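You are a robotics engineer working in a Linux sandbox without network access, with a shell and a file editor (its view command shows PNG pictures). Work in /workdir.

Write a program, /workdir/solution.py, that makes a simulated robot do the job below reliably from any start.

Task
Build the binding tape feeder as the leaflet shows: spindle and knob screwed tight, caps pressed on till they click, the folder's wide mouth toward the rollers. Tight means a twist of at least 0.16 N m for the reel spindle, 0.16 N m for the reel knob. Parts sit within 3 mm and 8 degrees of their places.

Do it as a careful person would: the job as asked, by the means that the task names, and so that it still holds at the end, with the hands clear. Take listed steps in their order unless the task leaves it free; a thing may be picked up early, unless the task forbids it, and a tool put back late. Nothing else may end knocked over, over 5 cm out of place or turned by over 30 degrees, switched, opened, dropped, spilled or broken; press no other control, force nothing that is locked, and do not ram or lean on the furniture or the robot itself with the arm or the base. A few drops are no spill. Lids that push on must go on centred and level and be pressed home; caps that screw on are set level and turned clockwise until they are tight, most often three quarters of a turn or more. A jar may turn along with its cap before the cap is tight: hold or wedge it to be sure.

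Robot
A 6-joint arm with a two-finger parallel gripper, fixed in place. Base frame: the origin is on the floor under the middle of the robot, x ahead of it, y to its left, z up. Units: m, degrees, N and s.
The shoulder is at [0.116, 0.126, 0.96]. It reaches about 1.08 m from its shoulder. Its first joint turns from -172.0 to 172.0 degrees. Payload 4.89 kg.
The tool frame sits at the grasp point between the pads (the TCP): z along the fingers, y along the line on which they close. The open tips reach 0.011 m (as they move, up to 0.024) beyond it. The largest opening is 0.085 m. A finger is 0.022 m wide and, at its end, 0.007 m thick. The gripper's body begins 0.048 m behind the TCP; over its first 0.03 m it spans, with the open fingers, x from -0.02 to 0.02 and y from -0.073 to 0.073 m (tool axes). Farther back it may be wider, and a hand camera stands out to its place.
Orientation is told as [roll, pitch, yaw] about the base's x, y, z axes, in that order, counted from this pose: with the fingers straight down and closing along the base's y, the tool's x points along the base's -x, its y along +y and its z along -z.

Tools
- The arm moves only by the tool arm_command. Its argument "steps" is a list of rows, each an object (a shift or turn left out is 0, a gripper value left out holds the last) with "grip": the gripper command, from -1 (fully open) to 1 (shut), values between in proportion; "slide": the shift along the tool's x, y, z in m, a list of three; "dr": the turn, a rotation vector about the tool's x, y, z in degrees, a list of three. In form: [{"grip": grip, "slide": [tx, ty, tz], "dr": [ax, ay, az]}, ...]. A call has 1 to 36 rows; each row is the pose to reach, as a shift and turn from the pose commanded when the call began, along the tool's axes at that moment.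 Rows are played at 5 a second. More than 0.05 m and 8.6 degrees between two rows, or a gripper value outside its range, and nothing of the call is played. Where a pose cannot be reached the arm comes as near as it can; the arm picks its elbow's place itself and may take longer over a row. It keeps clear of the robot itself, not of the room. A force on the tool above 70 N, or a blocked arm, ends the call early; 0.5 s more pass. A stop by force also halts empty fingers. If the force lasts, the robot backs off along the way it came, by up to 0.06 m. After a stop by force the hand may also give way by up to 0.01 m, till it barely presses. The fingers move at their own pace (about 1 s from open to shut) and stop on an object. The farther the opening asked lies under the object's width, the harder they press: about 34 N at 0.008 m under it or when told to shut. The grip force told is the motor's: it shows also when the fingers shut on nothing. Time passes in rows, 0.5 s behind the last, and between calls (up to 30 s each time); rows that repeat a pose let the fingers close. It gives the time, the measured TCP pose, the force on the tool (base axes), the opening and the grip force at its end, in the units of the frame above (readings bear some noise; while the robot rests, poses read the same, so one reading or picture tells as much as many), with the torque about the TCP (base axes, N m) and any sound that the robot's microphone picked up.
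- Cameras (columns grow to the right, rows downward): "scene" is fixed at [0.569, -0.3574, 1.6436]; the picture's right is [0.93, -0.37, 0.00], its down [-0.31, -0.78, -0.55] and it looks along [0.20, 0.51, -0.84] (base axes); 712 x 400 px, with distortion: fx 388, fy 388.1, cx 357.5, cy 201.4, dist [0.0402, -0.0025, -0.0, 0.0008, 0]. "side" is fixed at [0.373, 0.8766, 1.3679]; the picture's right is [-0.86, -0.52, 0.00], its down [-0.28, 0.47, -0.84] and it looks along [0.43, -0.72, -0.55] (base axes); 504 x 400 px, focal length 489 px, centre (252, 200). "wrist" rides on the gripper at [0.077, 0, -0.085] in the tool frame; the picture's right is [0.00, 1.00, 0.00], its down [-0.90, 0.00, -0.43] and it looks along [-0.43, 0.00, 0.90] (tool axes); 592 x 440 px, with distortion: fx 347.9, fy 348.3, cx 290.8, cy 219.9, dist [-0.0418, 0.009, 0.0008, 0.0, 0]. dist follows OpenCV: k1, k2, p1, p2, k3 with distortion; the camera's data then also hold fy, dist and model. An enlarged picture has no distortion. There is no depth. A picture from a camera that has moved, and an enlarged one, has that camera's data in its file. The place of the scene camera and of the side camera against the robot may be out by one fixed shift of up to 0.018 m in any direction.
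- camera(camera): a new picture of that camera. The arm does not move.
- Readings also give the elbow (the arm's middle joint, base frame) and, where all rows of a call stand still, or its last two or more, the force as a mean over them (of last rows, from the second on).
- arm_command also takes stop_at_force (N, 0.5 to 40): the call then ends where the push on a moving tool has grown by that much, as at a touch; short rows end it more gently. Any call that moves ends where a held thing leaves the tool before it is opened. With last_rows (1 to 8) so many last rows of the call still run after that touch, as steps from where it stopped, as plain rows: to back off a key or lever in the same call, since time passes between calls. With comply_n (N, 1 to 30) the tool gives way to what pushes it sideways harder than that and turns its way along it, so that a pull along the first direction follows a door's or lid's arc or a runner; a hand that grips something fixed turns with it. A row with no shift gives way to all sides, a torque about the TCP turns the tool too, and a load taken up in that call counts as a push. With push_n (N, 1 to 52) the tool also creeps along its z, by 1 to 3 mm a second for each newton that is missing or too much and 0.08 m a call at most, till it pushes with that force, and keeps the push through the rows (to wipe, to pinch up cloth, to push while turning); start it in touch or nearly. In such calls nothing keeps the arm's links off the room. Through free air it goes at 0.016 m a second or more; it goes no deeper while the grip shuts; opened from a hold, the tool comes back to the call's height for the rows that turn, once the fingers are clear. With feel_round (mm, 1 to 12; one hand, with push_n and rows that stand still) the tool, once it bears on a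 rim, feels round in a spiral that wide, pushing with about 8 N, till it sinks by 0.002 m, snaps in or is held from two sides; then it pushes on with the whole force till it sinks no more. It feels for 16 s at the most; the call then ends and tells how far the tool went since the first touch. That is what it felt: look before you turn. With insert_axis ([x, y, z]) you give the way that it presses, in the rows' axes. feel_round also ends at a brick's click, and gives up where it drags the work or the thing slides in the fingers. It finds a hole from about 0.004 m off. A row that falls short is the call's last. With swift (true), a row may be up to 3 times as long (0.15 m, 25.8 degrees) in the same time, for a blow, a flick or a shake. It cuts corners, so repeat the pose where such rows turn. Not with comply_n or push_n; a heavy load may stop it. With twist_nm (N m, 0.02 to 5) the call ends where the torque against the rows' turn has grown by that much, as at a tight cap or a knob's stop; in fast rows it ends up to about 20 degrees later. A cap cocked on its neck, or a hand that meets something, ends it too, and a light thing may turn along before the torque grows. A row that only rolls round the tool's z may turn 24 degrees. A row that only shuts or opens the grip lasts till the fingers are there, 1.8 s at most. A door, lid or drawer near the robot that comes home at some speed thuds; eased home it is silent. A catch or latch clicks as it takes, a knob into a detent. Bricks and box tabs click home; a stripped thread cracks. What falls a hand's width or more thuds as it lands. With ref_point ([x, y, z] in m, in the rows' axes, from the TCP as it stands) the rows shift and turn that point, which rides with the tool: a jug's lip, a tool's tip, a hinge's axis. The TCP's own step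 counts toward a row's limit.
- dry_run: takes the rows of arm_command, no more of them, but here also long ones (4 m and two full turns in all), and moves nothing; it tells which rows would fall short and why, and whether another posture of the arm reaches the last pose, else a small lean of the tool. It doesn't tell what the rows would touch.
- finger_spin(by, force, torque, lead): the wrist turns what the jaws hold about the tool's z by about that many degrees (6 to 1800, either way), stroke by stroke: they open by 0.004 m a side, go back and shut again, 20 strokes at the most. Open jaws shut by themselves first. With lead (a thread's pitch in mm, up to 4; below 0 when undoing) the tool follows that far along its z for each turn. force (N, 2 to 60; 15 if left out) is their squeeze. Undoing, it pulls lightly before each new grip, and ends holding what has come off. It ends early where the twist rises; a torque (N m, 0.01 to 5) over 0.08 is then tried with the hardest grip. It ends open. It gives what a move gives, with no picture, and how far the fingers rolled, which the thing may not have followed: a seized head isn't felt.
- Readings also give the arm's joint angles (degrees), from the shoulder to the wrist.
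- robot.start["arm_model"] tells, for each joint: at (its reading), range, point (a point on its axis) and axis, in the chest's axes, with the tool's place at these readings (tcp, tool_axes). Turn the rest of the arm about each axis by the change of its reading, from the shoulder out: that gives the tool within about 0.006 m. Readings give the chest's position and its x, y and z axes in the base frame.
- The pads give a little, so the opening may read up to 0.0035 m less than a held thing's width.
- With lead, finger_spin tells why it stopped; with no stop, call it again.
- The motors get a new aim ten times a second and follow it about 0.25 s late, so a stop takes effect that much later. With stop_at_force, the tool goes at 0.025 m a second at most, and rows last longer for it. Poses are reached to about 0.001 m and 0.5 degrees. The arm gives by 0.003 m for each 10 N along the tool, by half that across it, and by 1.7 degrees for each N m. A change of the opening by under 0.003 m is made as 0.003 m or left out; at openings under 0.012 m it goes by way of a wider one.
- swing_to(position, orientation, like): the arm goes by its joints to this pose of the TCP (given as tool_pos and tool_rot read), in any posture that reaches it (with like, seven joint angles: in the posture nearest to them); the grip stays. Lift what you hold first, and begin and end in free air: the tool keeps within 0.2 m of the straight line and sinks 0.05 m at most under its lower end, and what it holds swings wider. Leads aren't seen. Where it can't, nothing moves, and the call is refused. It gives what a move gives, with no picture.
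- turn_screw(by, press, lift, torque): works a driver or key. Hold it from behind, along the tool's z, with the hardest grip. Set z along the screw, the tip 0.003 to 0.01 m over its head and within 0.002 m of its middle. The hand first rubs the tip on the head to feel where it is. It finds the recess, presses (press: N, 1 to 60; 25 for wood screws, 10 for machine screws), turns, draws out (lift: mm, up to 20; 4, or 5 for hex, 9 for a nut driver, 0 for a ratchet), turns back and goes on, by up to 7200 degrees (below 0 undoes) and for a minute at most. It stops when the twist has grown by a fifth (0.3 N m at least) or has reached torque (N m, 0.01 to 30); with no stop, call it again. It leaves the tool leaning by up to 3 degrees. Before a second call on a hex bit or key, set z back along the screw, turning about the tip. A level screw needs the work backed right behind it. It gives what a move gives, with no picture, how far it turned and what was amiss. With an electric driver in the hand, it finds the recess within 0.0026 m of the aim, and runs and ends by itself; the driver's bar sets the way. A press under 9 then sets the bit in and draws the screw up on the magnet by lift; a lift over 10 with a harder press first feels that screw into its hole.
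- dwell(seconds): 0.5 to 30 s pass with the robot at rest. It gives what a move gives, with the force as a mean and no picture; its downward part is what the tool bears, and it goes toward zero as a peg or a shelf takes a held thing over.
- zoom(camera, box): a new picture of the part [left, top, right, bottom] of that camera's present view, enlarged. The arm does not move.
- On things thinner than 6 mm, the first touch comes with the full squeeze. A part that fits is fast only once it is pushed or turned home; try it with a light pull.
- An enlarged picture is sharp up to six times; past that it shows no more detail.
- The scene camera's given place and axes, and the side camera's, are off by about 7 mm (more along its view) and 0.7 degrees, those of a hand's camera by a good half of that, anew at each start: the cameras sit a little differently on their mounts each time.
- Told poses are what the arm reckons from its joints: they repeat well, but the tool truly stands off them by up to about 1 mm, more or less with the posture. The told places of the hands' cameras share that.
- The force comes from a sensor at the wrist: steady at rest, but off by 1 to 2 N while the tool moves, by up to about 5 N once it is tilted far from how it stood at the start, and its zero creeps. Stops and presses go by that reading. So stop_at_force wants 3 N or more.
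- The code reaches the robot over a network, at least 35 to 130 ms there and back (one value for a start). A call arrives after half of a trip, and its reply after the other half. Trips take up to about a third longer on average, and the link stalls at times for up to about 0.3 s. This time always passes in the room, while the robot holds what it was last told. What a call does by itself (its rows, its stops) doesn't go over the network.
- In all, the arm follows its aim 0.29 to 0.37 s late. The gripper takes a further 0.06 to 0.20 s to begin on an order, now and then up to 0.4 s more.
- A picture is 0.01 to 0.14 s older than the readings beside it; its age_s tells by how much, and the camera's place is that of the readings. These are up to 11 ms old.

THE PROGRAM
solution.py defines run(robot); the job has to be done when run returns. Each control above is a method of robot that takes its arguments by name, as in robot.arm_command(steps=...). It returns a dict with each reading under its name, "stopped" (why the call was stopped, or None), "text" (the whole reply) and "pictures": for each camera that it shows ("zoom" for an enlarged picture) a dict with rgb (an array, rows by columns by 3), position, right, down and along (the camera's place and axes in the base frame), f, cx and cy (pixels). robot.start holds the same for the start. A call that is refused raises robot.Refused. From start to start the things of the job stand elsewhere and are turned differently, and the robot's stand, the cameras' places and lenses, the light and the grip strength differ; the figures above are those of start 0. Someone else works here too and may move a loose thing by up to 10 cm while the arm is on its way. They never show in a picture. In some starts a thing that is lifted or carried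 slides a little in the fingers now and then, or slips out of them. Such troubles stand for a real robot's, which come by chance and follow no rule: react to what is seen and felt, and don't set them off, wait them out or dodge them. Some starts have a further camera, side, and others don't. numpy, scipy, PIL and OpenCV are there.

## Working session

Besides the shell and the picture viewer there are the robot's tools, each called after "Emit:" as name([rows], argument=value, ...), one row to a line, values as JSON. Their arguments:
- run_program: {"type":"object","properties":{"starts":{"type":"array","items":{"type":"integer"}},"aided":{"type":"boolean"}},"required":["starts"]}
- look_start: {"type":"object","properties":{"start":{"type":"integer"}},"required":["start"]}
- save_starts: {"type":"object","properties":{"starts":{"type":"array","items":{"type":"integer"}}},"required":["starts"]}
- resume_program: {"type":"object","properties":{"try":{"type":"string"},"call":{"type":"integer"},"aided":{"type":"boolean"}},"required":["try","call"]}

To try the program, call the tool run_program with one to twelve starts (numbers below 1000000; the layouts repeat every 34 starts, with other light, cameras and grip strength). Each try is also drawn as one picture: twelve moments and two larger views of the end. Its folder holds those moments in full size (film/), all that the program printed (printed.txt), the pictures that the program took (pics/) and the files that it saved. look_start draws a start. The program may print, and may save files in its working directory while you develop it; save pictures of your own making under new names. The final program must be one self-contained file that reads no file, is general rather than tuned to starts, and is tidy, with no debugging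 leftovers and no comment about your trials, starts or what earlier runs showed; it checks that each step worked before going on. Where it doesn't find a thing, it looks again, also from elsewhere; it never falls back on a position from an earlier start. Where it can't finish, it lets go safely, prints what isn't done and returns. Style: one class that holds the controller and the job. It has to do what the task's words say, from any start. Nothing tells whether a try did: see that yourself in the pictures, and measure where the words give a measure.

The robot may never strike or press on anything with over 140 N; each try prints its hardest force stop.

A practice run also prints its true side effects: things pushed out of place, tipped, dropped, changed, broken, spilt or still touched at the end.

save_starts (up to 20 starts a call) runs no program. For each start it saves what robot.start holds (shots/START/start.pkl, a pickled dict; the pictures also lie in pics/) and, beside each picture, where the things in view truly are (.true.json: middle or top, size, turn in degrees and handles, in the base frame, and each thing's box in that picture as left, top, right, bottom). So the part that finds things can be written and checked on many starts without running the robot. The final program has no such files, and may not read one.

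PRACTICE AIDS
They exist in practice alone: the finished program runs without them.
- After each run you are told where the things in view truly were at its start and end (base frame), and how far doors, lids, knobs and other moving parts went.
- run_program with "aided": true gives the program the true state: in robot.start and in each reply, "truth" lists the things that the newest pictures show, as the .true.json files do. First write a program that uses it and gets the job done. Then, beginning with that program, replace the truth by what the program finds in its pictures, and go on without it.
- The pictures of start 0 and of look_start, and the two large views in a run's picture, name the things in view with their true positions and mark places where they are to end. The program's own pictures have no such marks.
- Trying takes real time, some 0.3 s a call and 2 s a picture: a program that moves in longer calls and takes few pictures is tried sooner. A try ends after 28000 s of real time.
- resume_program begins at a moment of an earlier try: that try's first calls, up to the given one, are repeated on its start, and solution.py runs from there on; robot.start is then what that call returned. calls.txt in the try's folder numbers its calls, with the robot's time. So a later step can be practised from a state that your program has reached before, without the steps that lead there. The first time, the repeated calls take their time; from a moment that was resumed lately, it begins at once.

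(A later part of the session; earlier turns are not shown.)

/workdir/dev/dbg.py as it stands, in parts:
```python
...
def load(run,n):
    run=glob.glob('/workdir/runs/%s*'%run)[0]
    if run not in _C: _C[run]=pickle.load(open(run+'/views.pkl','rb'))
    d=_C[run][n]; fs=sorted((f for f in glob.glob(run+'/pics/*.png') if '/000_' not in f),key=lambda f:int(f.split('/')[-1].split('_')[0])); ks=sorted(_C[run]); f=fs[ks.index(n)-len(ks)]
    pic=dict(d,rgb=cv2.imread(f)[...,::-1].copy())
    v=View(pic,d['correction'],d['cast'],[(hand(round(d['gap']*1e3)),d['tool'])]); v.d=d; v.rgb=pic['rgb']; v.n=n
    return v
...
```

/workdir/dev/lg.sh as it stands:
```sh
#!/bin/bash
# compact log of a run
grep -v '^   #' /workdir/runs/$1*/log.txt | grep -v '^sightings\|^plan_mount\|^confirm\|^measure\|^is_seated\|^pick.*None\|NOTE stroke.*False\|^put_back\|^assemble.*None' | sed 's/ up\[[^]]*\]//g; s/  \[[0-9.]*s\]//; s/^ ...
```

```bash
cd /workdir && sed -n 470,1049p dev/core.py
```

```text
def tool_at(position=(0, 0, 0), roll=0.0, pitch=0.0, yaw=0.0):
    return pose_at(position, roll, pitch, yaw) @ FINGERS_DOWN


def heading(tool):
    """The first joint's angle at this pose of the tool."""
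    wrist = tool[:3, 3] - 0.242 * tool[:3, 2] - SHOULDER
    return np.degrees(np.arctan2(wrist[1], wrist[0])
                      - np.arcsin(min(1.0, 0.134 / np.hypot(*wrist[:2]))))


def overreach(tool):
    """How much farther than is comfortable the arm has to stretch for this pose."""
    side = pose_at(yaw=heading(tool))[:3, 1]
    link = np.cross(tool[:3, 2], side)
    wrist = tool[:3, 3] - 0.242 * tool[:3, 2] - 0.1 * link / np.linalg.norm(link) - 0.134 * side
    return np.linalg.norm(wrist - SHOULDER) - MOST_STRETCH


def angles_of(tool):
    """Roll, pitch and yaw of the tool, the yaw within the last joint's turn."""
    roll, pitch, yaw = Rotation.from_matrix((tool @ FINGERS_DOWN)[:3, :3]).as_euler("xyz", True)
    return np.array([roll, pitch, (yaw - heading(tool) + 180) % 360 - 180 + heading(tool)])


def wrist_roll(tool):
    return angles_of(tool)[2] - heading(tool)


def tip_length(gap):
    """How far the fingertips reach beyond the TCP at this opening."""
    return 0.011 + 0.94 * (np.sqrt(0.05715 ** 2 - (gap / 2 - 0.0049) ** 2) - 0.04304)


@lru_cache(maxsize=None)
def hand(gap):
    """The gripper and its camera in the tool frame, at an opening in whole mm."""
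    tip, half = tip_length(gap * MM) / MM, gap / 2
    solids = [block((-38, 38), (-73, 73), (-150, -48)), block((20, 100), (-25, 25), (-125, -90))]
    for side in (-1, 1):
        for depth, thickness, start, end in ((11, 8, 0, 15), (11, 14, 15, 34), (18, 38, 34, 72)):
            solids.append(block((-depth, depth), sorted((side * half, side * (half + thickness))),
                                (tip - end, tip - start)))
    return Shape(solids, spacing=20)


class Setback(Exception):
    """A step didn't work; it may be tried again."""


class FeederBuilder:
    """The controller and the job."""

    def __init__(self, robot):
        self.robot = robot
        self.held = self.in_hand = self.origin = None
        self.take(robot.start)
        self.aim = self.tool
        self.lens = robot.camera(camera="wrist")["pictures"]["wrist"]
        self.mount = inverse(self.tool) @ camera_pose(self.lens)
        self.correction, self.cast = np.eye(4), np.zeros(3)
        self.base, self.built = None, BASE
        self.trays = []
        self.loose = {part.name: [] for part in PARTS}
        self.done = []

    # ---- moving

    def take(self, reply):
        """Notes a reply's readings, and notices a part that has left the fingers."""
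        self.reply = reply
        self.tool = tool_at(reply["tool_pos"], *reply["tool_rot"])
        self.gap = reply["finger_gap"]
        if reply.get("stopped"):
            self.aim = self.tool
        if self.held and self.gap < (self.held.width - 5) * MM:
            part, self.held = self.held, None
            self.loose[part.name].insert(0, pose_at((*self.tool[:2, 3], self.table)))
            raise Setback(f"the {part.name} slipped out of the fingers")
        return bool(reply.get("stopped"))

    def follow(self, path, **options):
        """Takes the tool through the poses; tells whether it was stopped on the way."""
        while path:
            steps = [inverse(self.aim) @ pose for pose in path[:36]]
            turns = Rotation.from_matrix([step[:3, :3] for step in steps])
            count = max(1, np.count_nonzero(np.cumsum(turns.magnitude() > 125 * DEGREE) == 0))
            rows = [{"slide": step[:3, 3].tolist(), "dr": turn.tolist()}
                    for step, turn in zip(steps[:count], turns.as_rotvec(degrees=True))]
            self.aim, path = path[count - 1], path[count:]
            if self.take(self.robot.arm_command(steps=rows, **options)):
                return True
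        return False

    def line(self, start, goal, pace):
        """The poses on the way between two poses, kept within the arm's reach."""
        first, last = (np.r_[pose[:3, 3], angles_of(pose)] for pose in (start, goal))
        count = np.ceil(max(np.linalg.norm((last - first)[:3]) / pace,
                            np.linalg.norm((last - first)[3:]) / 7, 1e-6))
        path = [tool_at(row[:3], *row[3:]) for row in np.linspace(first, last, int(count) + 1)[1:]]
        return [shifted(pose, -max(0, overreach(pose) - 0.008) * pose_at(yaw=heading(pose))[:3, 0])
                for pose in path]

    def move(self, goal, pace=0.04, **options):
        return self.follow(self.line(self.aim, goal, pace), **options)

    def lowest(self, tool):
        """The height of the lowest point of the hand and what it holds, at this pose."""
        points = hand(round(self.gap / MM)).points
        if self.held:
            points = np.vstack([points, place(self.in_hand, self.held.shape.points)])
        return place(tool, points)[:, 2].min()

    def travel(self, goal):
        """Goes up, over whatever stands on the way, and down to the goal."""
        start, path = self.aim, []
        ends = [start, goal]
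        if self.base is not None:
            ends = [shifted(end, max(0, self.table + FREE_HEIGHT - self.lowest(end)) * UP)
                    for end in ends]
        for waypoint in (*ends, goal):
            if not np.allclose(waypoint, start, atol=1e-5):
                path += self.line(start, waypoint, 0.025 if self.held else 0.04)
            start = waypoint
        if self.follow(path + [goal]):
            raise Setback("the arm was stopped on its way")

    def settle_aim(self):
        """Commands the present aim outright, since a stopped call leaves it slightly unsure."""
        self.take(self.robot.swing_to(position=self.aim[:3, 3].tolist(),
                                      orientation=((angles_of(self.aim) + 180) % 360 - 180).tolist(),
                                      like=self.reply["joint angles"]))

    def jaws(self, opening):
        grip = float(np.clip(1 - 2 * opening / FULL_OPENING, -1, 1))
        self.take(self.robot.arm_command(steps=[{"grip": grip}, {"grip": grip}]))

    def rise(self):
        self.move(shifted(self.aim, max(0, self.table + FREE_HEIGHT - self.lowest(self.aim)) * UP),
                  0.02)

    # ---- looking

    @property
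    def table(self):
        return self.base[2, 3]

    def view(self, points=None, margin=0.01):
        """A wrist picture; enlarged on the points, if there are any."""
        if points is None:
            picture = self.robot.camera(camera="wrist")["pictures"]["wrist"]
        else:
            local = place(inverse(self.tool @ self.mount @ self.correction), points)
            depth = np.maximum(local[:, 2:], 0.02)
            size = np.array(self.lens["rgb"].shape[1::-1])
            low, high = (np.clip(pick((local[:, :2] + pad) / depth, axis=0) * self.lens["f"]
                                 + (self.lens["cx"], self.lens["cy"]), 0, size)
                         for pick, pad in ((np.min, -margin), (np.max, margin)))
            half = size / 2 * np.clip(((high - low) / size).max(), 0.2, 0.9)
            middle = np.clip((low + high) / 2, half, size - half)
            box = np.r_[middle - half, middle + half].tolist()
            picture = self.robot.zoom(camera="wrist", box=box)["pictures"]["zoom"]
        self.tool = camera_pose(picture) @ inverse(self.mount)
        blockers = [(hand(round(self.gap / MM)), self.tool)]
        if self.held:
            blockers.append((self.held.shape, self.tool @ self.in_hand))
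        return View(picture, self.correction, self.cast, blockers)

    def look_at(self, point, height=0.21, yaw=0, pitch=0):
        """Points the camera at the point from this height, leaning out as far as reach needs."""
        bearing = np.degrees(np.arctan2(point[1], point[0] - SHOULDER[0]))
        for lean in range(pitch, -50, -5):
            tool = tool_at(yaw=bearing + yaw, pitch=lean)
            eye = tool @ self.mount
            tool[:3, 3] = point + eye[:3, 2] * height / eye[2, 2] - eye[:3, 3]
            if overreach(tool) < 0:
                return self.travel(tool)
        raise Setback("a place to look from is out of reach")

    def seat_of(self, step, height=None):
        return self.base @ pose_at(np.array([*step.site, step.seat if height is None else height]) * MM)

    def fit_base(self, view, guess, give, spans):
        """Fits the base, as far as it is built, to one view; returns the support and the pose."""
        pose = fit([view], self.built, guess, give, spans)
        return view.support(self.built, pose), pose

    def spot_base(self, view):
        """Looks for the base anywhere in the view. At first, its size tells the table's height."""
        eye, first = view.eye[:3, 3], self.base is None
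        level = eye[2] - 0.5 if first else self.table + BASE_TOP
        fits = [(0.0, None)]
        for rectangle, sides in view.patches(PURPLE, level, 0.002, 0.03)[:3]:
            if first:
                rectangle[:3, 3] = eye + (rectangle[:3, 3] - eye) * BASE_SIZE[0] / sides[0]
            for turn in (0, 180):
                guess = rectangle @ pose_at(-BASE_TOP * UP, yaw=turn)
                fits.append(self.fit_base(view, guess, (10, 10, 10 * first, 0, 0, 5),
                                          (12, 8, 5, 3, 2, 1)))
        support, pose = max(fits, key=score)
        if support > 0.5:
            self.base = pose
        return support > 0.5

    def find_base(self):
        """Finds the base in a wide view, looking from further places till it shows."""
        if self.base is not None:
            for yaw, height in ((0, 0.3), (-60, 0.3), (60, 0.4)):
                self.look_at(self.base[:3, 3], height, yaw)
                if self.spot_base(self.view()):
                    return
        for bearing in (10, -25, 45, -60, 80):
            self.travel(pose_at(SHOULDER, yaw=bearing) @ tool_at((0.57, 0, 0.24), pitch=-8))
            if self.spot_base(self.view()):
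                return
        raise Setback("the base isn't to be seen")

    def track_base(self):
        """Measures the base anew from here; tells whether it still was where it had been."""
        view = self.view(place(self.base, BASE.points))
        support, pose = max((self.fit_base(view, self.base, (3, 3, 0, 0, 0, 2), spans)
                             for spans in ((1, 0.6, 0.5), (6, 4, 2, 1, 0.6, 0.5))), key=score)
        if support > 0.5:
            self.base = pose
        elif not self.spot_base(self.view()):
            self.find_base()
        return support > 0.5

    def calibrate(self):
        """Learns how the camera sits on its mount, and its colour cast, from views of the base."""
        for _ in range(4):
            views = []
            for aside, *how in ((0, 0.33, 0, 0), (0, 0.21, -75, 0), (0, 0.21, 75, 0),
                                (0, 0.17, 0, -25), (-0.07, 0.21, 0, 0), (0.07, 0.21, 0, 0)):
                self.look_at(place(self.base, [aside, 0, BASE_TOP]), *how)
                views.append(self.view(place(self.base, BASE.points), 0.015))
            before = views[0].eye
            pose = fit(views, BASE, self.base, (10, 10, 10, 0, 0, 3),
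                       (12, 10, 8, 6, 4, 3, 2, 1.5, 1, 1, 0.7, 0.7, 0.5, 0.5), (5, 5, 8, 0.6, 0.6, 0.6))
            self.note("calib", np.array([view.support(BASE, pose) for view in views]), pose, (inverse(before) @ views[0].eye)[:3, 3] / MM, Rotation.from_matrix((inverse(before) @ views[0].eye)[:3, :3]).as_rotvec(degrees=True), np.array([view.grain for view in views]))
            if min(view.support(BASE, pose) for view in views) > 0.6:
                self.base = pose
                self.correction = self.correction @ inverse(before) @ views[0].eye
                tones = views[0].lookup(views[0].tone, views[0].project(place(pose, ring(40, 14) * MM)))
                self.cast += (np.median(tones, 0) - PURPLE[0]) * [1, 1, 0]
                return
            self.find_base()
        raise Setback("the views of the base don't agree")

    def rests(self, part):
        """The poses in which a loose part may lie, with its foot's middle over the origin."""
        return [pose_at(yaw=yaw) for yaw in (range(0, 360, 12) if part is FOLDER else [0])]

    def give(self, part, along=(3, 3, 3)):
        return (*along, 0, 0, 8 * (part is FOLDER))

    def sightings(self, view, part, around, radius):
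        """Where the view shows this part loose: (belief, pose) pairs, the surest first."""
        found = []
        for pose in view.search(part.shape, part.colour, self.rests(part), around, radius, 6):
            pose = fit([view], part.shape, pose, self.give(part, (3, 3, 2)), (3, 2, 1))
            if not any(step.part is part and apart(pose, self.seat_of(step)) < 0.05
                       for step in self.done):
                found.append((view.belief(part, pose), pose))
        return sorted((item for item in found if item[0] > 0.45), key=score, reverse=True)

    def survey(self):
        """Finds the trays, and the parts on them."""
        self.look_at(self.base[:3, 3], 0.55)
        sightings = {part.name: [] for part in PARTS}
        for tray, _ in self.view().patches(GREEN, self.table + MAT, 0.01)[:2]:
            self.look_at(tray[:3, 3], 0.32)
            view = self.view()
            for tray, sides in view.patches(GREEN, self.table + MAT, 0.03)[:1]:
                self.trays.append((tray, sides))
            for part in PARTS:
                sightings[part.name] += self.sightings(view, part, tray[:3, 3], 0.18)
        for part in PARTS:
            poses = self.loose[part.name]
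            for _, pose in sorted(sightings[part.name], key=score, reverse=True):
                if len(poses) < part.count and all(apart(pose, other) > 0.012 for other in poses):
                    poses.append(pose)

    def confirm(self, part, first, guesses):
        """Checks sightings from a second side, which also tells their height."""
        self.look_at(guesses[0][:3, 3], yaw=40)
        views = [first, self.view(place(guesses[0], part.shape.points), 0.02)]
        best = 0.0, None
        for rise in np.array([0, -5, 9, 20, 35, 50]) * MM:
            for guess in guesses:
                ray = place(guess, [0, 0, part.shape.height / 2]) - first.eye[:3, 3]
                pose = fit(views, part.shape, shifted(guess, ray * rise / ray[2]), self.give(part),
                           (3, 2, 1, 0.6))
                best = max(best, (np.mean([view.belief(part, pose) for view in views]), pose),
                           key=score)
            if best[0] > 0.7:
                break
        return best[1] if best[0] > 0.55 else None

    def find(self, part):
        """The pose of a loose part: looked for where it last was, then farther around."""
        known = self.loose[part.name]
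        places = [(pose[:3, 3], 0.21, 0.13) for pose in known[:1]]
        places += [(pose[:3, 3], 0.33, 0.25) for pose in known + [self.base] + [
            tray for tray, _ in self.trays]]
        for point, height, radius in places:
            point = np.r_[point[:2], self.table + MAT]
            self.look_at(point, height, -40)
            view = self.view()
            guesses = [pose for _, pose in self.sightings(view, part, point, radius)]
            while guesses:
                same = [pose for pose in guesses if apart(pose, guesses[0]) < 0.012]
                guesses = [pose for pose in guesses if apart(pose, guesses[0]) >= 0.012]
                pose = self.confirm(part, view, same)
                if pose is not None:
                    known.sort(key=lambda other: apart(other, pose))
                    known[:1] = [pose]
                    return pose
        raise Setback(f"the {part.name} isn't to be seen")

    # ---- taking and carrying

    def obstacles(self, near, spare):
        """Points on everything known near a place, but for those within spare of it."""
        things = [(self.built, self.base)] + [
            (part.shape, pose) for part in PARTS for pose in self.loose[part.name]
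            if apart(pose, near) > 0.005]
        clouds = [place(pose, shape.points[::2]) for shape, pose in things]
        for tray, sides in self.trays:
            corners = (sides / 2 + 0.003) * [(-1, -1), (1, -1), (1, 1), (-1, 1), (-1, -1)]
            rim = np.linspace(corners[:-1], corners[1:], 60).reshape(-1, 2)
            clouds.append(place(tray, np.c_[rim, [TRAY_RIM] * len(rim)]))
        points = np.vstack(clouds)
        distance = np.linalg.norm(points[:, :2] - near[:2, 3], axis=1)
        return points[(distance < 0.14) & (distance > spare)]

    def easiest(self, options, opening, points, lift):
        """Of the (cost, tool pose) options, the best one that is in reach and clear of things."""
        shape, best = hand(round(opening / MM)), (np.inf, None)
        for cost, tool in sorted(options, key=score):
            if (cost < best[0] and abs(wrist_roll(tool)) < MOST_ROLL and overreach(tool) < 0
                    and overreach(shifted(tool, lift * UP)) < 0.008):
                room = shape.distance(place(inverse(tool), points))
                if room > -2 * MM:
                    best = min(best, (cost + 30 * max(0, 6 - room / MM), tool), key=score)
        return best[1]

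    def plan_grasp(self, part, pose, opening, spare=0.0):
        """The tool's pose for holding an upright part: as straight down as reach allows."""
        yaws = yaw_of(pose) + np.array([0, 180]) if part is FOLDER else range(0, 360, 10)
        options = []
        for lean in range(0, 50, 5):
            tips = part.low + 11 * np.sin(lean * DEGREE)
            crossing = (tips + part.high) / 2
            depth = (crossing - tips) * MM / np.cos(lean * DEGREE) - tip_length(part.width * MM)
            for yaw in yaws if tips < part.high - 2 else ():
                for pitch in {-lean, lean}:
                    tool = tool_at(pose[:3, 3] + crossing * MM * UP, pitch=pitch, yaw=yaw)
                    tool = shifted(tool, depth * tool[:3, 2])
                    options.append((10 * lean + 0.3 * abs(wrist_roll(tool)), tool))
        tool = self.easiest(options, opening, self.obstacles(pose, spare), FREE_HEIGHT)
        if tool is None:
            raise Setback(f"there is no way to get at the {part.name}")
        return tool

    def measure(self, part, pose, give, spans):
        """Fits a part to an enlarged picture from here; returns the support and the pose."""
        view = self.view(place(pose, part.shape.points))
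        del view.blockers[1:]
        pose = fit([view], part.shape, pose, give, spans)
        return view.support(part.shape, pose), pose

    def pick(self, part, pose):
        """Grips the part, and measures how it sits in the hand."""
        opening = (part.width + 18) * MM
        grasp = self.plan_grasp(part, pose, opening)
        above = (part.shape.height + 0.012 - part.low * MM) * UP
        self.travel(shifted(grasp, above))
        self.settle_aim()
        support, seen = self.measure(part, pose, self.give(part, (2, 2, 0)), (3, 1.5, 0.8, 0.5))
        if support < 0.5:
            raise Setback(f"the {part.name} is no longer where it was")
        grasp = shifted(grasp, seen[:3, 3] - pose[:3, 3])
        self.jaws(opening)
        self.move(shifted(grasp, above))
        if self.move(grasp, 0.003, stop_at_force=6):
            raise Setback(f"the fingers met something on their way to the {part.name}")
        self.jaws(0)
        if abs(self.gap / MM - part.width + 1) > 4:
            raise Setback(f"the fingers missed the {part.name}")
        support, seen = self.measure(part, seen, self.give(part, (2, 2, 0)), (2, 1, 0.6, 0.4))
        self.held, self.in_hand, self.origin = part, inverse(self.tool) @ seen, seen
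        self.loose[part.name] = [other for other in self.loose[part.name]
                                 if apart(other, pose) > 0.012]

    def plan_mount(self, step):
        """The tool's pose with the held part on its seat."""
        seat, options = self.seat_of(step), []
        for yaw in [0] if step.part is FOLDER else range(0, 360, 10):
            tool = seat @ pose_at(yaw=yaw) @ inverse(self.in_hand)
            wanted = 110 if step.fixing == "screw" else 0
            options.append((0.3 * abs(wrist_roll(tool) - wanted), tool))
        points = self.obstacles(seat, 6.5 * MM)
        points = points[points[:, 2] > seat[2, 3] + 0.5 * MM]
        tool = self.easiest(options, (step.part.width + 8) * MM, points,
                            (step.top - step.seat + 10) * MM)
        if tool is None:
            raise Setback(f"there is no way to bring the {step.part.name} to its place")
        return tool

    def check_hold(self):
        part = self.held
        expected = self.tool @ self.in_hand
        support, seen = self.measure(part, expected, (2, 2, 2, 3, 3, 3 * (part is FOLDER)), (3, 2, 1, 0.6, 0.4))
        self.note("hold", support, (inverse(self.tool) @ seen - self.in_hand)[:3, 3] / MM, seen[:2, 2] / DEGREE)

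    def carry(self, step):
        """Brings the held part just over its post, as the base now stands."""
        self.rise()
        for _ in range(4):
            goal = self.plan_mount(step)
            self.travel(shifted(goal, (self.table + FREE_HEIGHT - self.lowest(goal)) * UP))
            before = self.seat_of(step)
            if self.track_base() and apart(before, self.seat_of(step)) < 4 * MM:
                break
        else:
            raise Setback("the base doesn't stay in place")
        self.check_hold()
        self.move(shifted(self.plan_mount(step), (step.top - step.seat + 4) * MM * UP), 0.015)

    # ---- fitting

    def height_over_seat(self, step):
        return (self.tool @ self.in_hand - self.seat_of(step))[2, 3]

    def lower(self, step, rest):
        """Lowers the held part along its post till it is at most rest above its seat."""
        for force in (5, 7, 10, 12):
            goal = shifted(self.aim, -(self.height_over_seat(step) + 3 * MM) * UP)
            self.move(goal, 0.0015, stop_at_force=force)
            self.note("lower", self.height_over_seat(step) / MM, (self.tool @ self.in_hand - self.seat_of(step))[:2, 3] / MM, self.reply["wrist_force"], self.reply.get("heard"))
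            if self.height_over_seat(step) < rest:
                return
        raise Setback(f"the {step.part.name} doesn't go down on its post")

    def roll(self, degrees, pace, **options):
        """Turns the tool about its own axis, clockwise from above for positive degrees."""
        count = int(np.ceil(abs(degrees) / pace))
        rows = [{"dr": [0, 0, degrees * (k + 1) / count]} for k in range(count)]
        self.aim = self.aim @ pose_at(yaw=degrees)
        return self.take(self.robot.arm_command(steps=rows, **options))

    def screw(self, step):
        """Runs the held part down its thread stroke by stroke, then tightens it."""
        width = step.part.width * MM
        lowest = self.tool[2, 3] - self.height_over_seat(step)
        self.held = None
        centre = self.tool[:3, 3].copy()
        for stroke in range(14):
            self.jaws(width - 3 * MM)
            self.move(shifted(self.aim, -np.clip(self.aim[2, 3] - lowest, 0, 0.7 * MM) * UP))
            tight = self.roll(wrist_roll(self.aim) + 110, 20, twist_nm=0.1)
            self.note("stroke", stroke, tight, wrist_roll(self.tool), (self.tool[:3, 3] - centre) / MM, self.reply["wrist_force"], self.reply["wrist_torque"], self.gap, self.reply["grip_force"], self.reply.get("heard"))
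            self.jaws(width + 8 * MM)
            self.roll(wrist_roll(self.aim) - (30 if tight else 110) - 1e-3, 20)
            if tight:
                break
        self.jaws(0)
        tight = self.roll(60, 2, twist_nm=TWIST)
        self.note("tight", tight, wrist_roll(self.tool), self.reply["wrist_torque"], self.reply.get("heard"), self.reply["stopped"])
        if not tight:
            raise Setback(f"the {step.part.name} doesn't get tight")

    def press(self, step):
        """Presses the held cap down till it clicks."""
        for force in (12, 22):
            self.move(shifted(self.aim, -(self.height_over_seat(step) + 8 * MM) * UP), 0.001,
                      stop_at_force=force)
            self.note("press", self.height_over_seat(step) / MM, self.reply["wrist_force"], self.reply.get("heard"))
            if self.reply.get("heard"):
                return
        raise Setback("the cap doesn't click")

    def let_go(self, part):
        self.held = None
        self.jaws((part.width + 10) * MM)
        self.rise()
        self.jaws(FULL_OPENING)

    def is_seated(self, step):
        self.track_base()
        seat = self.seat_of(step)
        view = self.view(place(seat, step.part.shape.points))
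        view.blockers.append((self.built, self.base))
        pose = fit([view], step.part.shape, seat, self.give(step.part, (0.2, 0.2, 4)), (3, 2, 1, 0.6))
        self.note("seated", view.belief(step.part, pose), (pose - seat)[:3, 3] / MM)
        return view.belief(step.part, pose) > 0.4 and abs(pose - seat)[2, 3] < 2 * MM

    def draw_base_in(self):
        """Draws the base nearer by a post, if the hand can't stand upright over all its places."""
        for _ in range(4):
            excess = max(overreach(tool_at(self.seat_of(step, step.top + 40)[:3, 3]))
                         for step in STEPS)
            if excess < 0:
                return
            post, opening = self.base @ pose_at(np.r_[PIN_B, 0] * MM), 0.034
            grasp = self.plan_grasp(POST, post, opening, 0.01)
            self.travel(shifted(grasp, 0.08 * UP))
            before = self.base
            if not self.track_base() or apart(before, self.base) > 3 * MM:
                continue
            self.jaws(opening)
            if not self.move(grasp, 0.004, stop_at_force=6):
                self.jaws(0)
                inward = -self.base[:3, 1] * np.sign(self.base[:3, 1] @ self.base[:3, 3])
                pull = (1.2 * excess + 0.006) * inward
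                self.move(shifted(grasp, pull), 0.004, stop_at_force=25)
                self.base = shifted(self.base, pull)
            self.let_go(POST._replace(width=24))
            self.find_base()
            self.note("drawn", excess, self.base[:3, 3], yaw_of(self.base), yaw_of(before))
        raise Setback("the base stays out of reach")

    def put_back(self):
        """Frees the hand: a held part is set down where it was taken."""
        if self.held:
            part = self.held
            self.rise()
            goal = self.origin @ inverse(self.in_hand)
            self.travel(shifted(goal, 0.015 * UP))
            self.move(shifted(goal, -0.003 * UP), 0.002, stop_at_force=5)
            self.loose[part.name].insert(0, self.origin)
            self.let_go(part)
        else:
            self.jaws(min(self.gap + 0.01, FULL_OPENING))
            self.rise()
            self.jaws(FULL_OPENING)

    # ---- the job

    def note(self, *what):
        pass

    def assemble(self, step):
        self.draw_base_in()
        self.pick(step.part, self.find(step.part))
        self.carry(step)
        self.lower(step, {"screw": 8, "press": 3, None: 1.5}[step.fixing] * MM)
        if step.fixing == "screw":
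            self.screw(step)
        elif step.fixing == "press" and not self.reply.get("heard"):
            self.press(step)
        self.let_go(step.part)
        if not self.is_seated(step):
            raise Setback(f"the {step.part.name} isn't on its seat")
        self.done.append(step)
        self.built = self.built.joined(step.part.shape, np.r_[step.site, step.seat] * MM)

    def build(self):
        self.find_base()
        self.calibrate()
        self.survey()
        for step in STEPS:
            for _ in range(2):
                try:
                    self.assemble(step)
                    break
                except Setback as setback:
                    print(f"Trying again: {setback}.")
                    self.put_back()
            else:
                print("Not done:", step.part.name)
                return
        self.look_at(self.base[:3, 3], 0.35)


def run(robot):
    FeederBuilder(robot).build()
```

```bash
cd /workdir && cat dev/dbg.py; cat dev/mont.py; nproc; free -g
```

```text
import sys; sys.path.insert(0,'/workdir/dev')
import pickle,numpy as np,cv2,time,json
np.set_printoptions(precision=2,suppress=True,linewidth=200)
def draw(rgb,view,items,scale=1.0,gamma=0.75):
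    im=(255*(rgb/255.)**gamma).astype(np.uint8)
    im=cv2.resize(im,None,fx=scale,fy=scale,interpolation=cv2.INTER_CUBIC if scale>1 else cv2.INTER_AREA)
    for shape,pose in items:
        P,n,w=view.outline(shape,pose); ok=view.shows(P)
        for (u,v),o in zip(view.project(P),ok):
            if abs(u)<3000 and abs(v)<3000: cv2.circle(im,(int(((u+.5)*scale-.5)*8),int(((v+.5)*scale-.5)*8)),6,(0,255,255) if o else (255,0,0),-1,cv2.LINE_AA,3)
    return im
def sheet(ims,cols,f='/workdir/dev/m.png'):
    h=max(i.shape[0] for i in ims); w=max(i.shape[1] for i in ims)
    W=np.zeros((h*((len(ims)+cols-1)//cols),w*cols,3),np.uint8)
    for k,i in enumerate(ims): W[h*(k//cols):h*(k//cols)+i.shape[0],w*(k%cols):w*(k%cols)+i.shape[1]]=i
    cv2.imwrite(f,W[...,::-1])
import glob,core
from core import *
BY={p.name:p for p in PARTS}
def load(run,n):
    run=glob.glob('/workdir/runs/%s*'%run)[0]
    if run not in _C: _C[run]=pickle.load(open(run+'/views.pkl','rb'))
    d=_C[run][n]; fs=sorted((f for f in glob.glob(run+'/pics/*.png') if '/000_' not in f),key=lambda f:int(f.split('/')[-1].split('_')[0])); ks=sorted(_C[run]); f=fs[ks.index(n)-len(ks)]
    pic=dict(d,rgb=cv2.imread(f)[...,::-1].copy())
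    v=View(pic,d['correction'],d['cast'],[(hand(round(d['gap']*1e3)),d['tool'])]); v.d=d; v.rgb=pic['rgb']; v.n=n
    return v
_C={}
def builder(v):
    b=FeederBuilder.__new__(FeederBuilder); d=v.d
    b.base=d['base']; b.held=BY.get(d['held']); b.in_hand=d['in_hand']; b.tool=d['tool']; b.gap=d['gap']; b.done=STEPS[:d['done']]; b.correction=d['correction']; b.cast=d['cast']; b.view=lambda *a,**k: v
    b.built=BASE
    for st in b.done: b.built=b.built.joined(st.part.shape,np.r_[st.site,st.seat]*MM)
    if b.held: v.blockers.append((b.held.shape,b.tool@b.in_hand))
    return b
def show(run,ns,cols=2,scale=1.2,f='/workdir/dev/m.png',k=-1):
    ims=[]
    for n in ns:
        v=load(run,n); items=[]
        if v.d['fits'] and k is not None:
            name,p0,p,eye=v.d['fits'][k]; v.eye=eye; items=[(BASE if name=='base' else BY[name].shape,p)]
            if name=='base' and v.d['base'] is not None:
                items=[(builder(v).built,p)]
        im=draw(v.rgb,v,items,scale); cv2.putText(im,str(n),(5,20),0,.7,(255,255,0),2); ims.append(im)
    sheet(ims,cols,f)
if __name__=='__main__':
    show(sys.argv[1],[int(x) for x in sys.argv[2].split(',')],*[t(x) for t,x in zip((int,float),sys.argv[3:])])
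import sys, glob
from PIL import Image, ImageDraw
out=sys.argv[1]; cols=int(sys.argv[2]); sc=float(sys.argv[3]); fs=sys.argv[4:]
ims=[Image.open(f).convert('RGB') for f in fs]
w=int(max(i.width for i in ims)*sc); h=int(max(i.height for i in ims)*sc)
W=Image.new('RGB',(w*cols,h*((len(ims)+cols-1)//cols)))
for k,(i,f) in enumerate(zip(ims,fs)):
    i=i.resize((int(i.width*sc),int(i.height*sc)),Image.LANCZOS)
    ImageDraw.Draw(i).text((3,3),f.split('/')[-1],fill=(255,255,0))
    W.paste(i,(w*(k%cols),h*(k//cols)))
W.save(out)
2
               total        used        free      shared  buff/cache   available
Mem:               3           0           3           0           0           3
Swap:              0           0           0
```

```bash
cd /workdir && for s in 0 3 16 5; do echo == $s; dev/lg.sh 013_start$s | grep -v Traceback | head -30; done; ls runs/013_start0 runs/013_start0/pics | head -50
```

```text
== 0
fb V3 -> (0.62,<[886.7 168.3 761.3] yaw98.9>)
fb V3 -> (0.805,<[886.9 168.4 761.1] yaw-81.1>)
fb V3 -> (0.441,<[1137.1   58.5  710.3] yaw85.8>)
fb V3 -> (0.414,<[1137.1   58.4  710.6] yaw-94.2>)
spot_base(V3) -> True
calib [0.92 0.87 0.95 0.94 0.93 0.92] <[890.9 170.5 750.8] yaw-80.8> [-0.35 -1.18  9.03] [ 0.2   0.09 -0.17] [0.04 0.08 0.09 0.04 0.05 0.04]
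calibrate() -> None
find(spindle) -> <[867.1 -41.3 756.5] yaw0.0>
grasp -> <[867.1 -41.3 786.2] yaw170.0>
fb V38 -> (0.92,<[890.8 170.4 750.8] yaw-80.9>)
fb V38 -> (0.916,<[890.8 170.4 750.8] yaw-80.9>)
hold 0.924 [-0.76 -0.02  0.95] [-0.01 -0.3 ]
lower 11.4 [-0.17 -0.22] (-1,0.1,-0.1) None
lower 10.4 [-0.97 -0.62] (-1.3,0.1,0) None
lower 9.51 [-1.03 -0.75] (-1.1,0.3,-0.9) None
lower 6.81 [-1.4 -0.7] (-5.2,-1.2,0.6) None
stroke 9 True -92.8 [ 0.5  0.2 -7.5] (-1.2,-0.7,-0.1) (0.05,-0.09,-0.11) 0.0256 17.5 None
tight True 7.97 (-0.02,0.01,-0.17) None stopped in row 12: the torque grew by the amount asked; the commanded pose is now the measured one
fb V100 -> (0.895,<[891.5 170.7 750.8] yaw-81.0>)
fb V100 -> (0.895,<[891.5 170.7 750.8] yaw-81.0>)
seated 0.946 [0.07 0.13 0.52]
find(bush) -> <[767.5 -41.4 756.4] yaw0.0>
grasp -> <[767.5 -41.4 781.7] yaw140.0>
  File "/workdir/dev/wrap.py", line 65, in run
    (hook or B.build)(b)
    ~~~~~~~~~~~~~~~~~^^^
  File "/workdir/dev/core.py", line 1037, in build
    self.assemble(step)
    ~~~~~~~~~~~~~^^^^^^
  File "/workdir/dev/wrap.py", line 41, in g
== 3
fb V3 -> (0.709,<[952.1  71.6 755.9] yaw96.4>)
fb V3 -> (0.892,<[952.3  71.6 755.7] yaw-83.6>)
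spot_base(V3) -> True
calib [0.92 0.89 0.87 0.8  0.89 0.92] <[955.3  68.1 751.4] yaw-83.7> [-3.79  2.51  1.47] [ 0.35 -0.03  0.09] [0.03 0.09 0.08 0.03 0.03 0.03]
calibrate() -> None
grasp -> <[981.6  43.6 796.2] yaw170.0>
fb V24 -> (0.874,<[955.3  68.2 751.4] yaw-83.6>)
fb V24 -> (0.874,<[955.3  68.2 751.4] yaw-83.6>)
fb V33 -> (0.672,<[931.4  66.3 751.4] yaw88.1>)
fb V33 -> (0.852,<[931.5  66.3 751.4] yaw-91.9>)
fb V33 -> (0,<[1145.1  -25.8  751.4] yaw107.0>)
fb V33 -> (0,<[1145.1  -25.8  751.4] yaw-73.0>)
spot_base(V33) -> True
drawn 0.0283 [0.93 0.07 0.75] -91.9 -83.7
grasp -> <[955.2  37.7 795.5] yaw170.0>
fb V35 -> (0.885,<[931.8  66.7 751.4] yaw-91.9>)
fb V35 -> (0.885,<[931.8  66.7 751.4] yaw-91.9>)
fb V44 -> (0.685,<[929.5  66.7 751.4] yaw87.6>)
fb V44 -> (0.869,<[929.5  66.7 751.4] yaw-92.4>)
fb V44 -> (0,<[1155.2   -8.6  751.4] yaw90.0>)
fb V44 -> (0,<[1155.2   -8.6  751.4] yaw-90.0>)
spot_base(V44) -> True
drawn 0.00044 [0.93 0.07 0.75] -92.4 -91.9
find(spindle) -> <[ 917.6 -130.9  756.6] yaw0.0>
grasp -> <[ 917.6 -130.9  786.3] yaw160.0>
fb V60 -> (0.892,<[929.9  66.5 751.4] yaw-92.6>)
fb V60 -> (0.892,<[929.9  66.5 751.4] yaw-92.6>)
hold 0.957 [-0.61  0.    0.56] [ 0.05 -0.71]
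lower 8.92 [-0.47 -0.95] (0.3,-1.1,0.4) None
lower 8.92 [-0.47 -0.95] (0,-0.7,0.3) None
== 16
fb V3 -> (0.674,<[834.  270.2 750.2] yaw90.4>)
fb V3 -> (0.795,<[834.1 270.  750.3] yaw-89.5>)
spot_base(V3) -> True
calib [0.92 0.83 0.9  0.77 0.8  0.89] <[844.7 273.3 750.4] yaw-89.9> [0.6  8.02 3.77] [-0.03 -0.04  0.4 ] [0.03 0.07 0.07 0.04 0.04 0.04]
calibrate() -> None
find(spindle) -> <[824.4  88.3 755. ] yaw0.0>
grasp -> <[824.4  88.3 784.7] yaw180.0>
fb V37 -> (0.861,<[844.6 273.4 750.4] yaw-90.0>)
fb V37 -> (0.861,<[844.6 273.4 750.4] yaw-90.0>)
hold 0.896 [-0.07 -0.03 -0.35] [ 0.39 -0.7 ]
lower 8.94 [ 0.11 -0.35] (-0.4,-0.6,0.2) None
lower 5.54 [-0.79 -0.75] (0.2,-0.3,0.6) None
stroke 9 True -73.7 [-0.1  0.4 -6. ] (-0.5,-0.6,0.6) (0.08,0.04,-0.17) 0.026 20.2 None
tight True 28.4 (0.06,-0.05,-0.31) None stopped in row 3: the torque grew by the amount asked; the commanded pose is now the measured one
fb V97 -> (0.859,<[844.9 273.5 750.4] yaw-90.0>)
fb V97 -> (0.859,<[844.9 273.5 750.4] yaw-90.0>)
seated 0.976 [-0.08  0.11 -0.11]
find(bush) -> <[724.3  90.5 755.6] yaw0.0>
grasp -> <[724.3  90.5 780.9] yaw140.0>
  File "/workdir/dev/wrap.py", line 65, in run
    (hook or B.build)(b)
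    ~~~~~~~~~~~~~~~~~^^^
  File "/workdir/dev/core.py", line 1037, in build
    self.assemble(step)
    ~~~~~~~~~~~~~^^^^^^
  File "/workdir/dev/wrap.py", line 41, in g
    try: r=f(self,*a,**k)
           ~^^^^^^^^^^^^^
  File "/workdir/dev/core.py", line 1018, in assemble
    self.carry(step)
== 5
fb V3 -> (0.611,<[800.   59.9 746.3] yaw80.4>)
fb V3 -> (0.79,<[800.1  59.9 746.3] yaw-99.6>)
fb V3 -> (0.342,<[1014.5  -53.3  718.5] yaw89.7>)
fb V3 -> (0.37,<[1013.9  -52.9  719.4] yaw-90.6>)
spot_base(V3) -> True
calib [0.38 0.91 0.08 0.26 0.43 0.46] <[800.7  60.1 748.1] yaw-99.4> [-0.44  1.62 -0.95] [ 0.08 -0.   -0.27] [0.03 0.09 0.09 0.03 0.03 0.03]
fb V18 -> (0.652,<[801.8  59.8 746.3] yaw80.4>)
fb V18 -> (0.852,<[801.9  59.8 746.3] yaw-99.6>)
fb V18 -> (0,<[996.5 -40.9 746.3] yaw96.4>)
fb V18 -> (0,<[996.5 -40.9 746.3] yaw-83.6>)
spot_base(V18) -> True
calib [0.94 0.92 0.92 0.92 0.91 0.95] <[802.   61.4 750.8] yaw-99.3> [ 1.27  1.17 -3.63] [-0.12 -0.01 -0.3 ] [0.03 0.09 0.09 0.03 0.03 0.03]
calibrate() -> None
find(spindle) -> <[ 784.6 -119.8  755.8] yaw0.0>
grasp -> <[ 784.6 -119.8  785.5] yaw160.0>
fb V53 -> (0.95,<[802.   61.2 750.8] yaw-99.3>)
fb V53 -> (0.95,<[802.   61.2 750.8] yaw-99.3>)
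hold 0.937 [-0.06 -0.11 -0.1 ] [-0.04 -0.41]
lower 5.72 [ 0.16 -0.29] (-0.3,-0.3,0.3) None
stroke 9 True -58.3 [ 0.   0.2 -6. ] (-0.5,-0.1,0.9) (0.01,-0.09,-0.14) 0.026 18.2 None
tight True 13.4 (0,-0.09,-0.09) None stopped in row 10: the torque grew by the amount asked; the commanded pose is now the measured one
fb V112 -> (0.914,<[801.8  61.5 750.8] yaw-99.2>)
fb V112 -> (0.914,<[801.8  61.5 750.8] yaw-99.2>)
seated 0.977 [0.06 0.09 0.31]
find(bush) -> <[ 684.9 -119.9  756.3] yaw0.0>
grasp -> <[ 684.9 -119.9  781.6] yaw140.0>
  File "/workdir/dev/wrap.py", line 65, in run
    (hook or B.build)(b)
    ~~~~~~~~~~~~~~~~~^^^
  File "/workdir/dev/core.py", line 1037, in build
runs/013_start0:
calls.txt
film
film.png
log.txt
pics
printed.txt
solution.py
views.pkl

runs/013_start0/pics:
000_scene.json
000_scene.png
000_side.json
000_side.png
000_wrist.json
000_wrist.png
001_wrist.json
001_wrist.png
003_wrist.json
003_wrist.png
006_zoom.json
006_zoom.png
008_zoom.json
008_zoom.png
012_zoom.json
012_zoom.png
015_zoom.json
015_zoom.png
017_zoom.json
017_zoom.png
019_zoom.json
019_zoom.png
022_wrist.json
022_wrist.png
024_wrist.json
024_wrist.png
027_wrist.json
027_wrist.png
030_wrist.json
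030_wrist.png
032_zoom.json
032_zoom.png
036_zoom.json
036_zoom.png
042_zoom.json
042_zoom.png
047_zoom.json
047_zoom.png
048_zoom.json
```

```bash
cd /workdir && ls shots/0 shots/0/pics; python3 -c "
import json
d=json.load(open('shots/0/pics/000_scene.true.json'))
print(json.dumps(d)[:1800])"; grep -n '#3[0-9] \|#4[0-9] ' runs/013_start0/log.txt | cut -c1-220
```

```text
shots/0:
pics
start.pkl

shots/0/pics:
000_scene.json
000_scene.png
000_scene.true.json
000_side.json
000_side.png
000_side.true.json
000_wrist.json
000_wrist.png
000_wrist.true.json
{"time_s": 0.0, "things": [{"name": "feeder base", "centre": [0.89, 0.169, 0.786], "size": [0.22, 0.115, 0.072], "yaw": -81.0, "tilt": 0, "foot_top_z": [0.75, 0.821], "box": [353, 160, 428, 233]}, {"name": "nylon bush", "centre": [0.767, -0.043, 0.759], "size": [0.024, 0.023, 0.008], "yaw": -90.0, "tilt": 0, "foot_top_z": [0.755, 0.763], "box": [375, 272, 386, 283]}, {"name": "lower disc", "centre": [0.872, 0.55, 0.767], "size": [0.104, 0.101, 0.023], "yaw": -93.0, "tilt": 0, "foot_top_z": [0.755, 0.778], "box": [318, 95, 350, 118]}, {"name": "binding tape roll", "centre": [0.768, 0.48, 0.765], "size": [0.058, 0.058, 0.02], "yaw": -93.0, "tilt": 0, "foot_top_z": [0.755, 0.775], "box": [300, 118, 321, 137]}, {"name": "upper disc", "centre": [0.865, 0.4, 0.762], "size": [0.104, 0.101, 0.015], "yaw": -93.0, "tilt": 0, "foot_top_z": [0.755, 0.77], "box": [333, 127, 366, 152]}, {"name": "guide roller", "centre": [0.867, -0.182, 0.768], "size": [0.018, 0.017, 0.026], "yaw": -90.0, "tilt": 0, "foot_top_z": [0.755, 0.781], "box": [441, 309, 453, 321]}, {"name": "guide roller", "centre": [0.867, -0.242, 0.768], "size": [0.018, 0.017, 0.026], "yaw": -90.0, "tilt": 0, "foot_top_z": [0.755, 0.781], "box": [455, 335, 468, 347]}, {"name":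 "tape folder", "centre": [0.767, -0.115, 0.779], "size": [0.048, 0.017, 0.049], "yaw": -90.0, "tilt": 0, "foot_top_z": [0.755, 0.804], "box": [386, 288, 402, 313]}, {"name": "reel spindle", "centre": [0.867, -0.042, 0.792], "size": [0.026, 0.026, 0.074], "yaw": -90.0, "tilt": 0, "foot_top_z": [0.755, 0.829], "box": [412, 250, 424, 269]}, {"name": "reel knob", "centre": [0.867, -0.112, 0.763], "size": [0.03, 0.029, 0.017], "yaw": -90.0, "tilt": 0, "foot_top_z": [0.755, 0.772], "box": [425, 281, 438, 295]}, {"name": "roller cap", "centre": [0.767, -0.
59:   #30 t53 arm_c n2  pos[0.8674, -0.0415, 0.8664] rot[-0.1, 0.1, -10.0] F[-0.6, 0.3, 0.4] T[-0.04, -0.09, 0.0] gap44.1/0  
60:   #31 t54 arm_c n1  pos[0.8673, -0.0415, 0.8663] rot[-0.1, 0.1, -10.0] F[-0.5, 0.4, 0.3] T[-0.05, -0.08, 0.01] gap44.1/0  
61:   #32 t60 arm_c n27 {'stop_at_force': 6} pos[0.8677, -0.0413, 0.7865] rot[-0.1, 0.1, -10.0] F[-0.1, -0.1, 0.5] T[0.0, -0.01, 0.01] gap44.1/0  
62:   #33 t62 arm_c n2  pos[0.8677, -0.0414, 0.7866] rot[-0.2, 0.1, -10.0] F[0.0, -0.2, 0.5] T[0.0, -0.03, 0.01] gap25.6/33  
63:   #34 view f670
66:   #35 t64 arm_c n6  pos[0.8676, -0.0411, 0.8906] rot[-0.1, 0.1, -10.0] F[-0.1, 0.5, -1.2] T[-0.07, -0.02, 0.0] gap25.6/34  
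68:   #36 t68 arm_c n18  pos[0.8828, 0.2083, 0.8907] rot[-0.1, 0.3, 112.2] F[-0.3, 0.0, -0.9] T[0.01, -0.06, 0.0] gap25.6/34  
69:   #37 t69 arm_c n2  pos[0.8839, 0.2225, 0.8902] rot[-0.2, 0.3, 118.8] F[0.0, 0.0, -0.5] T[0.0, -0.01, 0.01] gap25.6/34  
70:   #38 view f505
73:   #39 view f674
77:   #40 t72 arm_c n6  pos[0.8835, 0.2225, 0.81] rot[-0.2, 0.3, 118.8] F[-0.2, 0.1, -0.9] T[-0.01, -0.03, 0.01] gap25.6/33  
78:   #41 t74 arm_c n13 {'stop_at_force': 5} pos[0.8833, 0.2221, 0.8059] rot[-0.1, 0.3, 118.8] F[-1.0, 0.1, -0.1] T[-0.07, -0.02, 0.01] gap25.6/34  stopped in row 7: the force on the tool changed by as much as was asked;
80:   #42 t75 arm_c n10 {'stop_at_force': 7} pos[0.8825, 0.2217, 0.8049] rot[-0.1, 0.3, 118.8] F[-1.3, 0.1, 0.0] T[-0.07, -0.04, 0.01] gap25.6/34  stopped in row 5: the force on the tool changed by as much as was asked; 
82:   #43 t77 arm_c n9 {'stop_at_force': 10} pos[0.8826, 0.2216, 0.804] rot[0.2, 0.2, 118.8] F[-1.1, 0.3, -0.9] T[-0.08, -0.07, 0.0] gap25.6/33  stopped in row 5: the force on the tool changed by as much as was asked; th
84:   #44 t79 arm_c n9 {'stop_at_force': 12} pos[0.8822, 0.2217, 0.8013] rot[0.2, 0.3, 119.2] F[-5.2, -1.2, 0.6] T[-0.14, 0.08, -0.02] gap25.6/34  stopped in row 8: the force on the tool changed by as much as was asked; 
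86:   #45 t81 arm_c n2  pos[0.8822, 0.2217, 0.8013] rot[0.2, 0.3, 119.2] F[-0.4, 0.3, 0.3] T[-0.04, -0.02, 0.02] gap25.6/21  
87:   #46 t82 arm_c n1  pos[0.8823, 0.2217, 0.8013] rot[0.3, 0.2, 119.2] F[-4.8, -1.1, 2.9] T[-0.07, 0.04, 0.0] gap25.6/21  
88:   #47 t86 arm_c n12 {'twist_nm': 0.1} pos[0.8826, 0.22, 0.8005] rot[0.0, -0.3, -104.0] F[-4.7, -6.2, 1.2] T[-0.22, 0.07, 0.05] gap25.6/21  
90:   #48 t88 arm_c n2  pos[0.8826, 0.22, 0.8005] rot[0.0, -0.3, -104.1] F[0.1, 0.5, 0.2] T[-0.07, 0.02, 0.01] gap34.0/0  
91:   #49 t91 arm_c n12  pos[0.8836, 0.2221, 0.8006] rot[-0.2, 0.3, 115.9] F[-0.2, 0.5, -0.4] T[-0.08, -0.03, 0.01] gap34.0/0  
```

```bash
cd /workdir && sed -n 52,76p runs/013_start0/log.txt | cut -c1-200; python3 dev/dbg.py 013_start0 29,34,38,39 2 1.3
```

```text
confirm(spindle,V24) -> <[867.1 -41.3 756.5] yaw0.0 up[0. 0. 1.]>  [0.1s]
find(spindle) -> <[867.1 -41.3 756.5] yaw0.0 up[0. 0. 1.]>  [0.5s]
plan_grasp(spindle,<[867.1 -41.3 756.5] yaw0.0 up[0. 0. 1.]>) -> <[867.1 -41.3 786.2] yaw170.0 up[ 0.  0. -1.]>  [0.1s]
   #27 t50 arm_c n9  pos[0.8668, -0.0414, 0.8664] rot[-0.1, 0.1, -9.7] F[-0.3, 0.3, 0.4] T[-0.03, -0.04, 0.02] gap85.3/0  
   #28 t51 swing n0  pos[0.8668, -0.0414, 0.8665] rot[-0.1, 0.1, -9.7] F[-0.4, 0.3, 0.3] T[-0.02, -0.05, 0.02] gap85.3/0  
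   #29 view f1088
measure(spindle,<[867.1 -41.3 756.5] yaw0.0 up[0. 0. 1.]>) -> (0.906,<[867.4 -41.3 756.5] yaw0.0 up[0. 0. 1.]>)  [0.0s]
   #30 t53 arm_c n2  pos[0.8674, -0.0415, 0.8664] rot[-0.1, 0.1, -10.0] F[-0.6, 0.3, 0.4] T[-0.04, -0.09, 0.0] gap44.1/0  
   #31 t54 arm_c n1  pos[0.8673, -0.0415, 0.8663] rot[-0.1, 0.1, -10.0] F[-0.5, 0.4, 0.3] T[-0.05, -0.08, 0.01] gap44.1/0  
   #32 t60 arm_c n27 {'stop_at_force': 6} pos[0.8677, -0.0413, 0.7865] rot[-0.1, 0.1, -10.0] F[-0.1, -0.1, 0.5] T[0.0, -0.01, 0.01] gap44.1/0  
   #33 t62 arm_c n2  pos[0.8677, -0.0414, 0.7866] rot[-0.2, 0.1, -10.0] F[0.0, -0.2, 0.5] T[0.0, -0.03, 0.01] gap25.6/33  
   #34 view f670
measure(spindle,<[867.4 -41.3 756.5] yaw0.0 up[0. 0. 1.]>) -> (0.972,<[867.8 -40.  756.5] yaw0.0 up[0. 0. 1.]>)  [0.1s]
pick(spindle,<[867.1 -41.3 756.5] yaw0.0 up[0. 0. 1.]>) -> None  [0.2s]
   #35 t64 arm_c n6  pos[0.8676, -0.0411, 0.8906] rot[-0.1, 0.1, -10.0] F[-0.1, 0.5, -1.2] T[-0.07, -0.02, 0.0] gap25.6/34  
plan_mount(spindle(-52, 0)) -> <[883.6 222.3 794.5] yaw-60.9 up[ 0. -0. -1.]>  [0.0s]
   #36 t68 arm_c n18  pos[0.8828, 0.2083, 0.8907] rot[-0.1, 0.3, 112.2] F[-0.3, 0.0, -0.9] T[0.01, -0.06, 0.0] gap25.6/34  
   #37 t69 arm_c n2  pos[0.8839, 0.2225, 0.8902] rot[-0.2, 0.3, 118.8] F[0.0, 0.0, -0.5] T[0.0, -0.01, 0.01] gap25.6/34  
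   #38 view f505
fit_base(V38,<[890.9 170.5 750.8] yaw-80.8 up[0. 0. 1.]>) -> (0.92,<[890.8 170.4 750.8] yaw-80.9 up[0. 0. 1.]>)  [0.0s]
fit_base(V38,<[890.9 170.5 750.8] yaw-80.8 up[0. 0. 1.]>) -> (0.916,<[890.8 170.4 750.8] yaw-80.9 up[0. 0. 1.]>)  [0.1s]
   #39 view f674
measure(spindle,<[884.5 222.1 860.2] yaw128.9 up[-0. -0.  1.]>) -> (0.924,<[884.2 222.7 859.3] yaw128.9 up[-0.   -0.01  1.  ]>)  [0.1s]
NOTE hold 0.924 [-0.76 -0.02  0.95] [-0.01 -0.3 ]
plan_mount(spindle(-52, 0)) -> <[883.5 222.2 794.5] yaw-60.9 up[ 0. -0. -1.]>  [0.0s]
```

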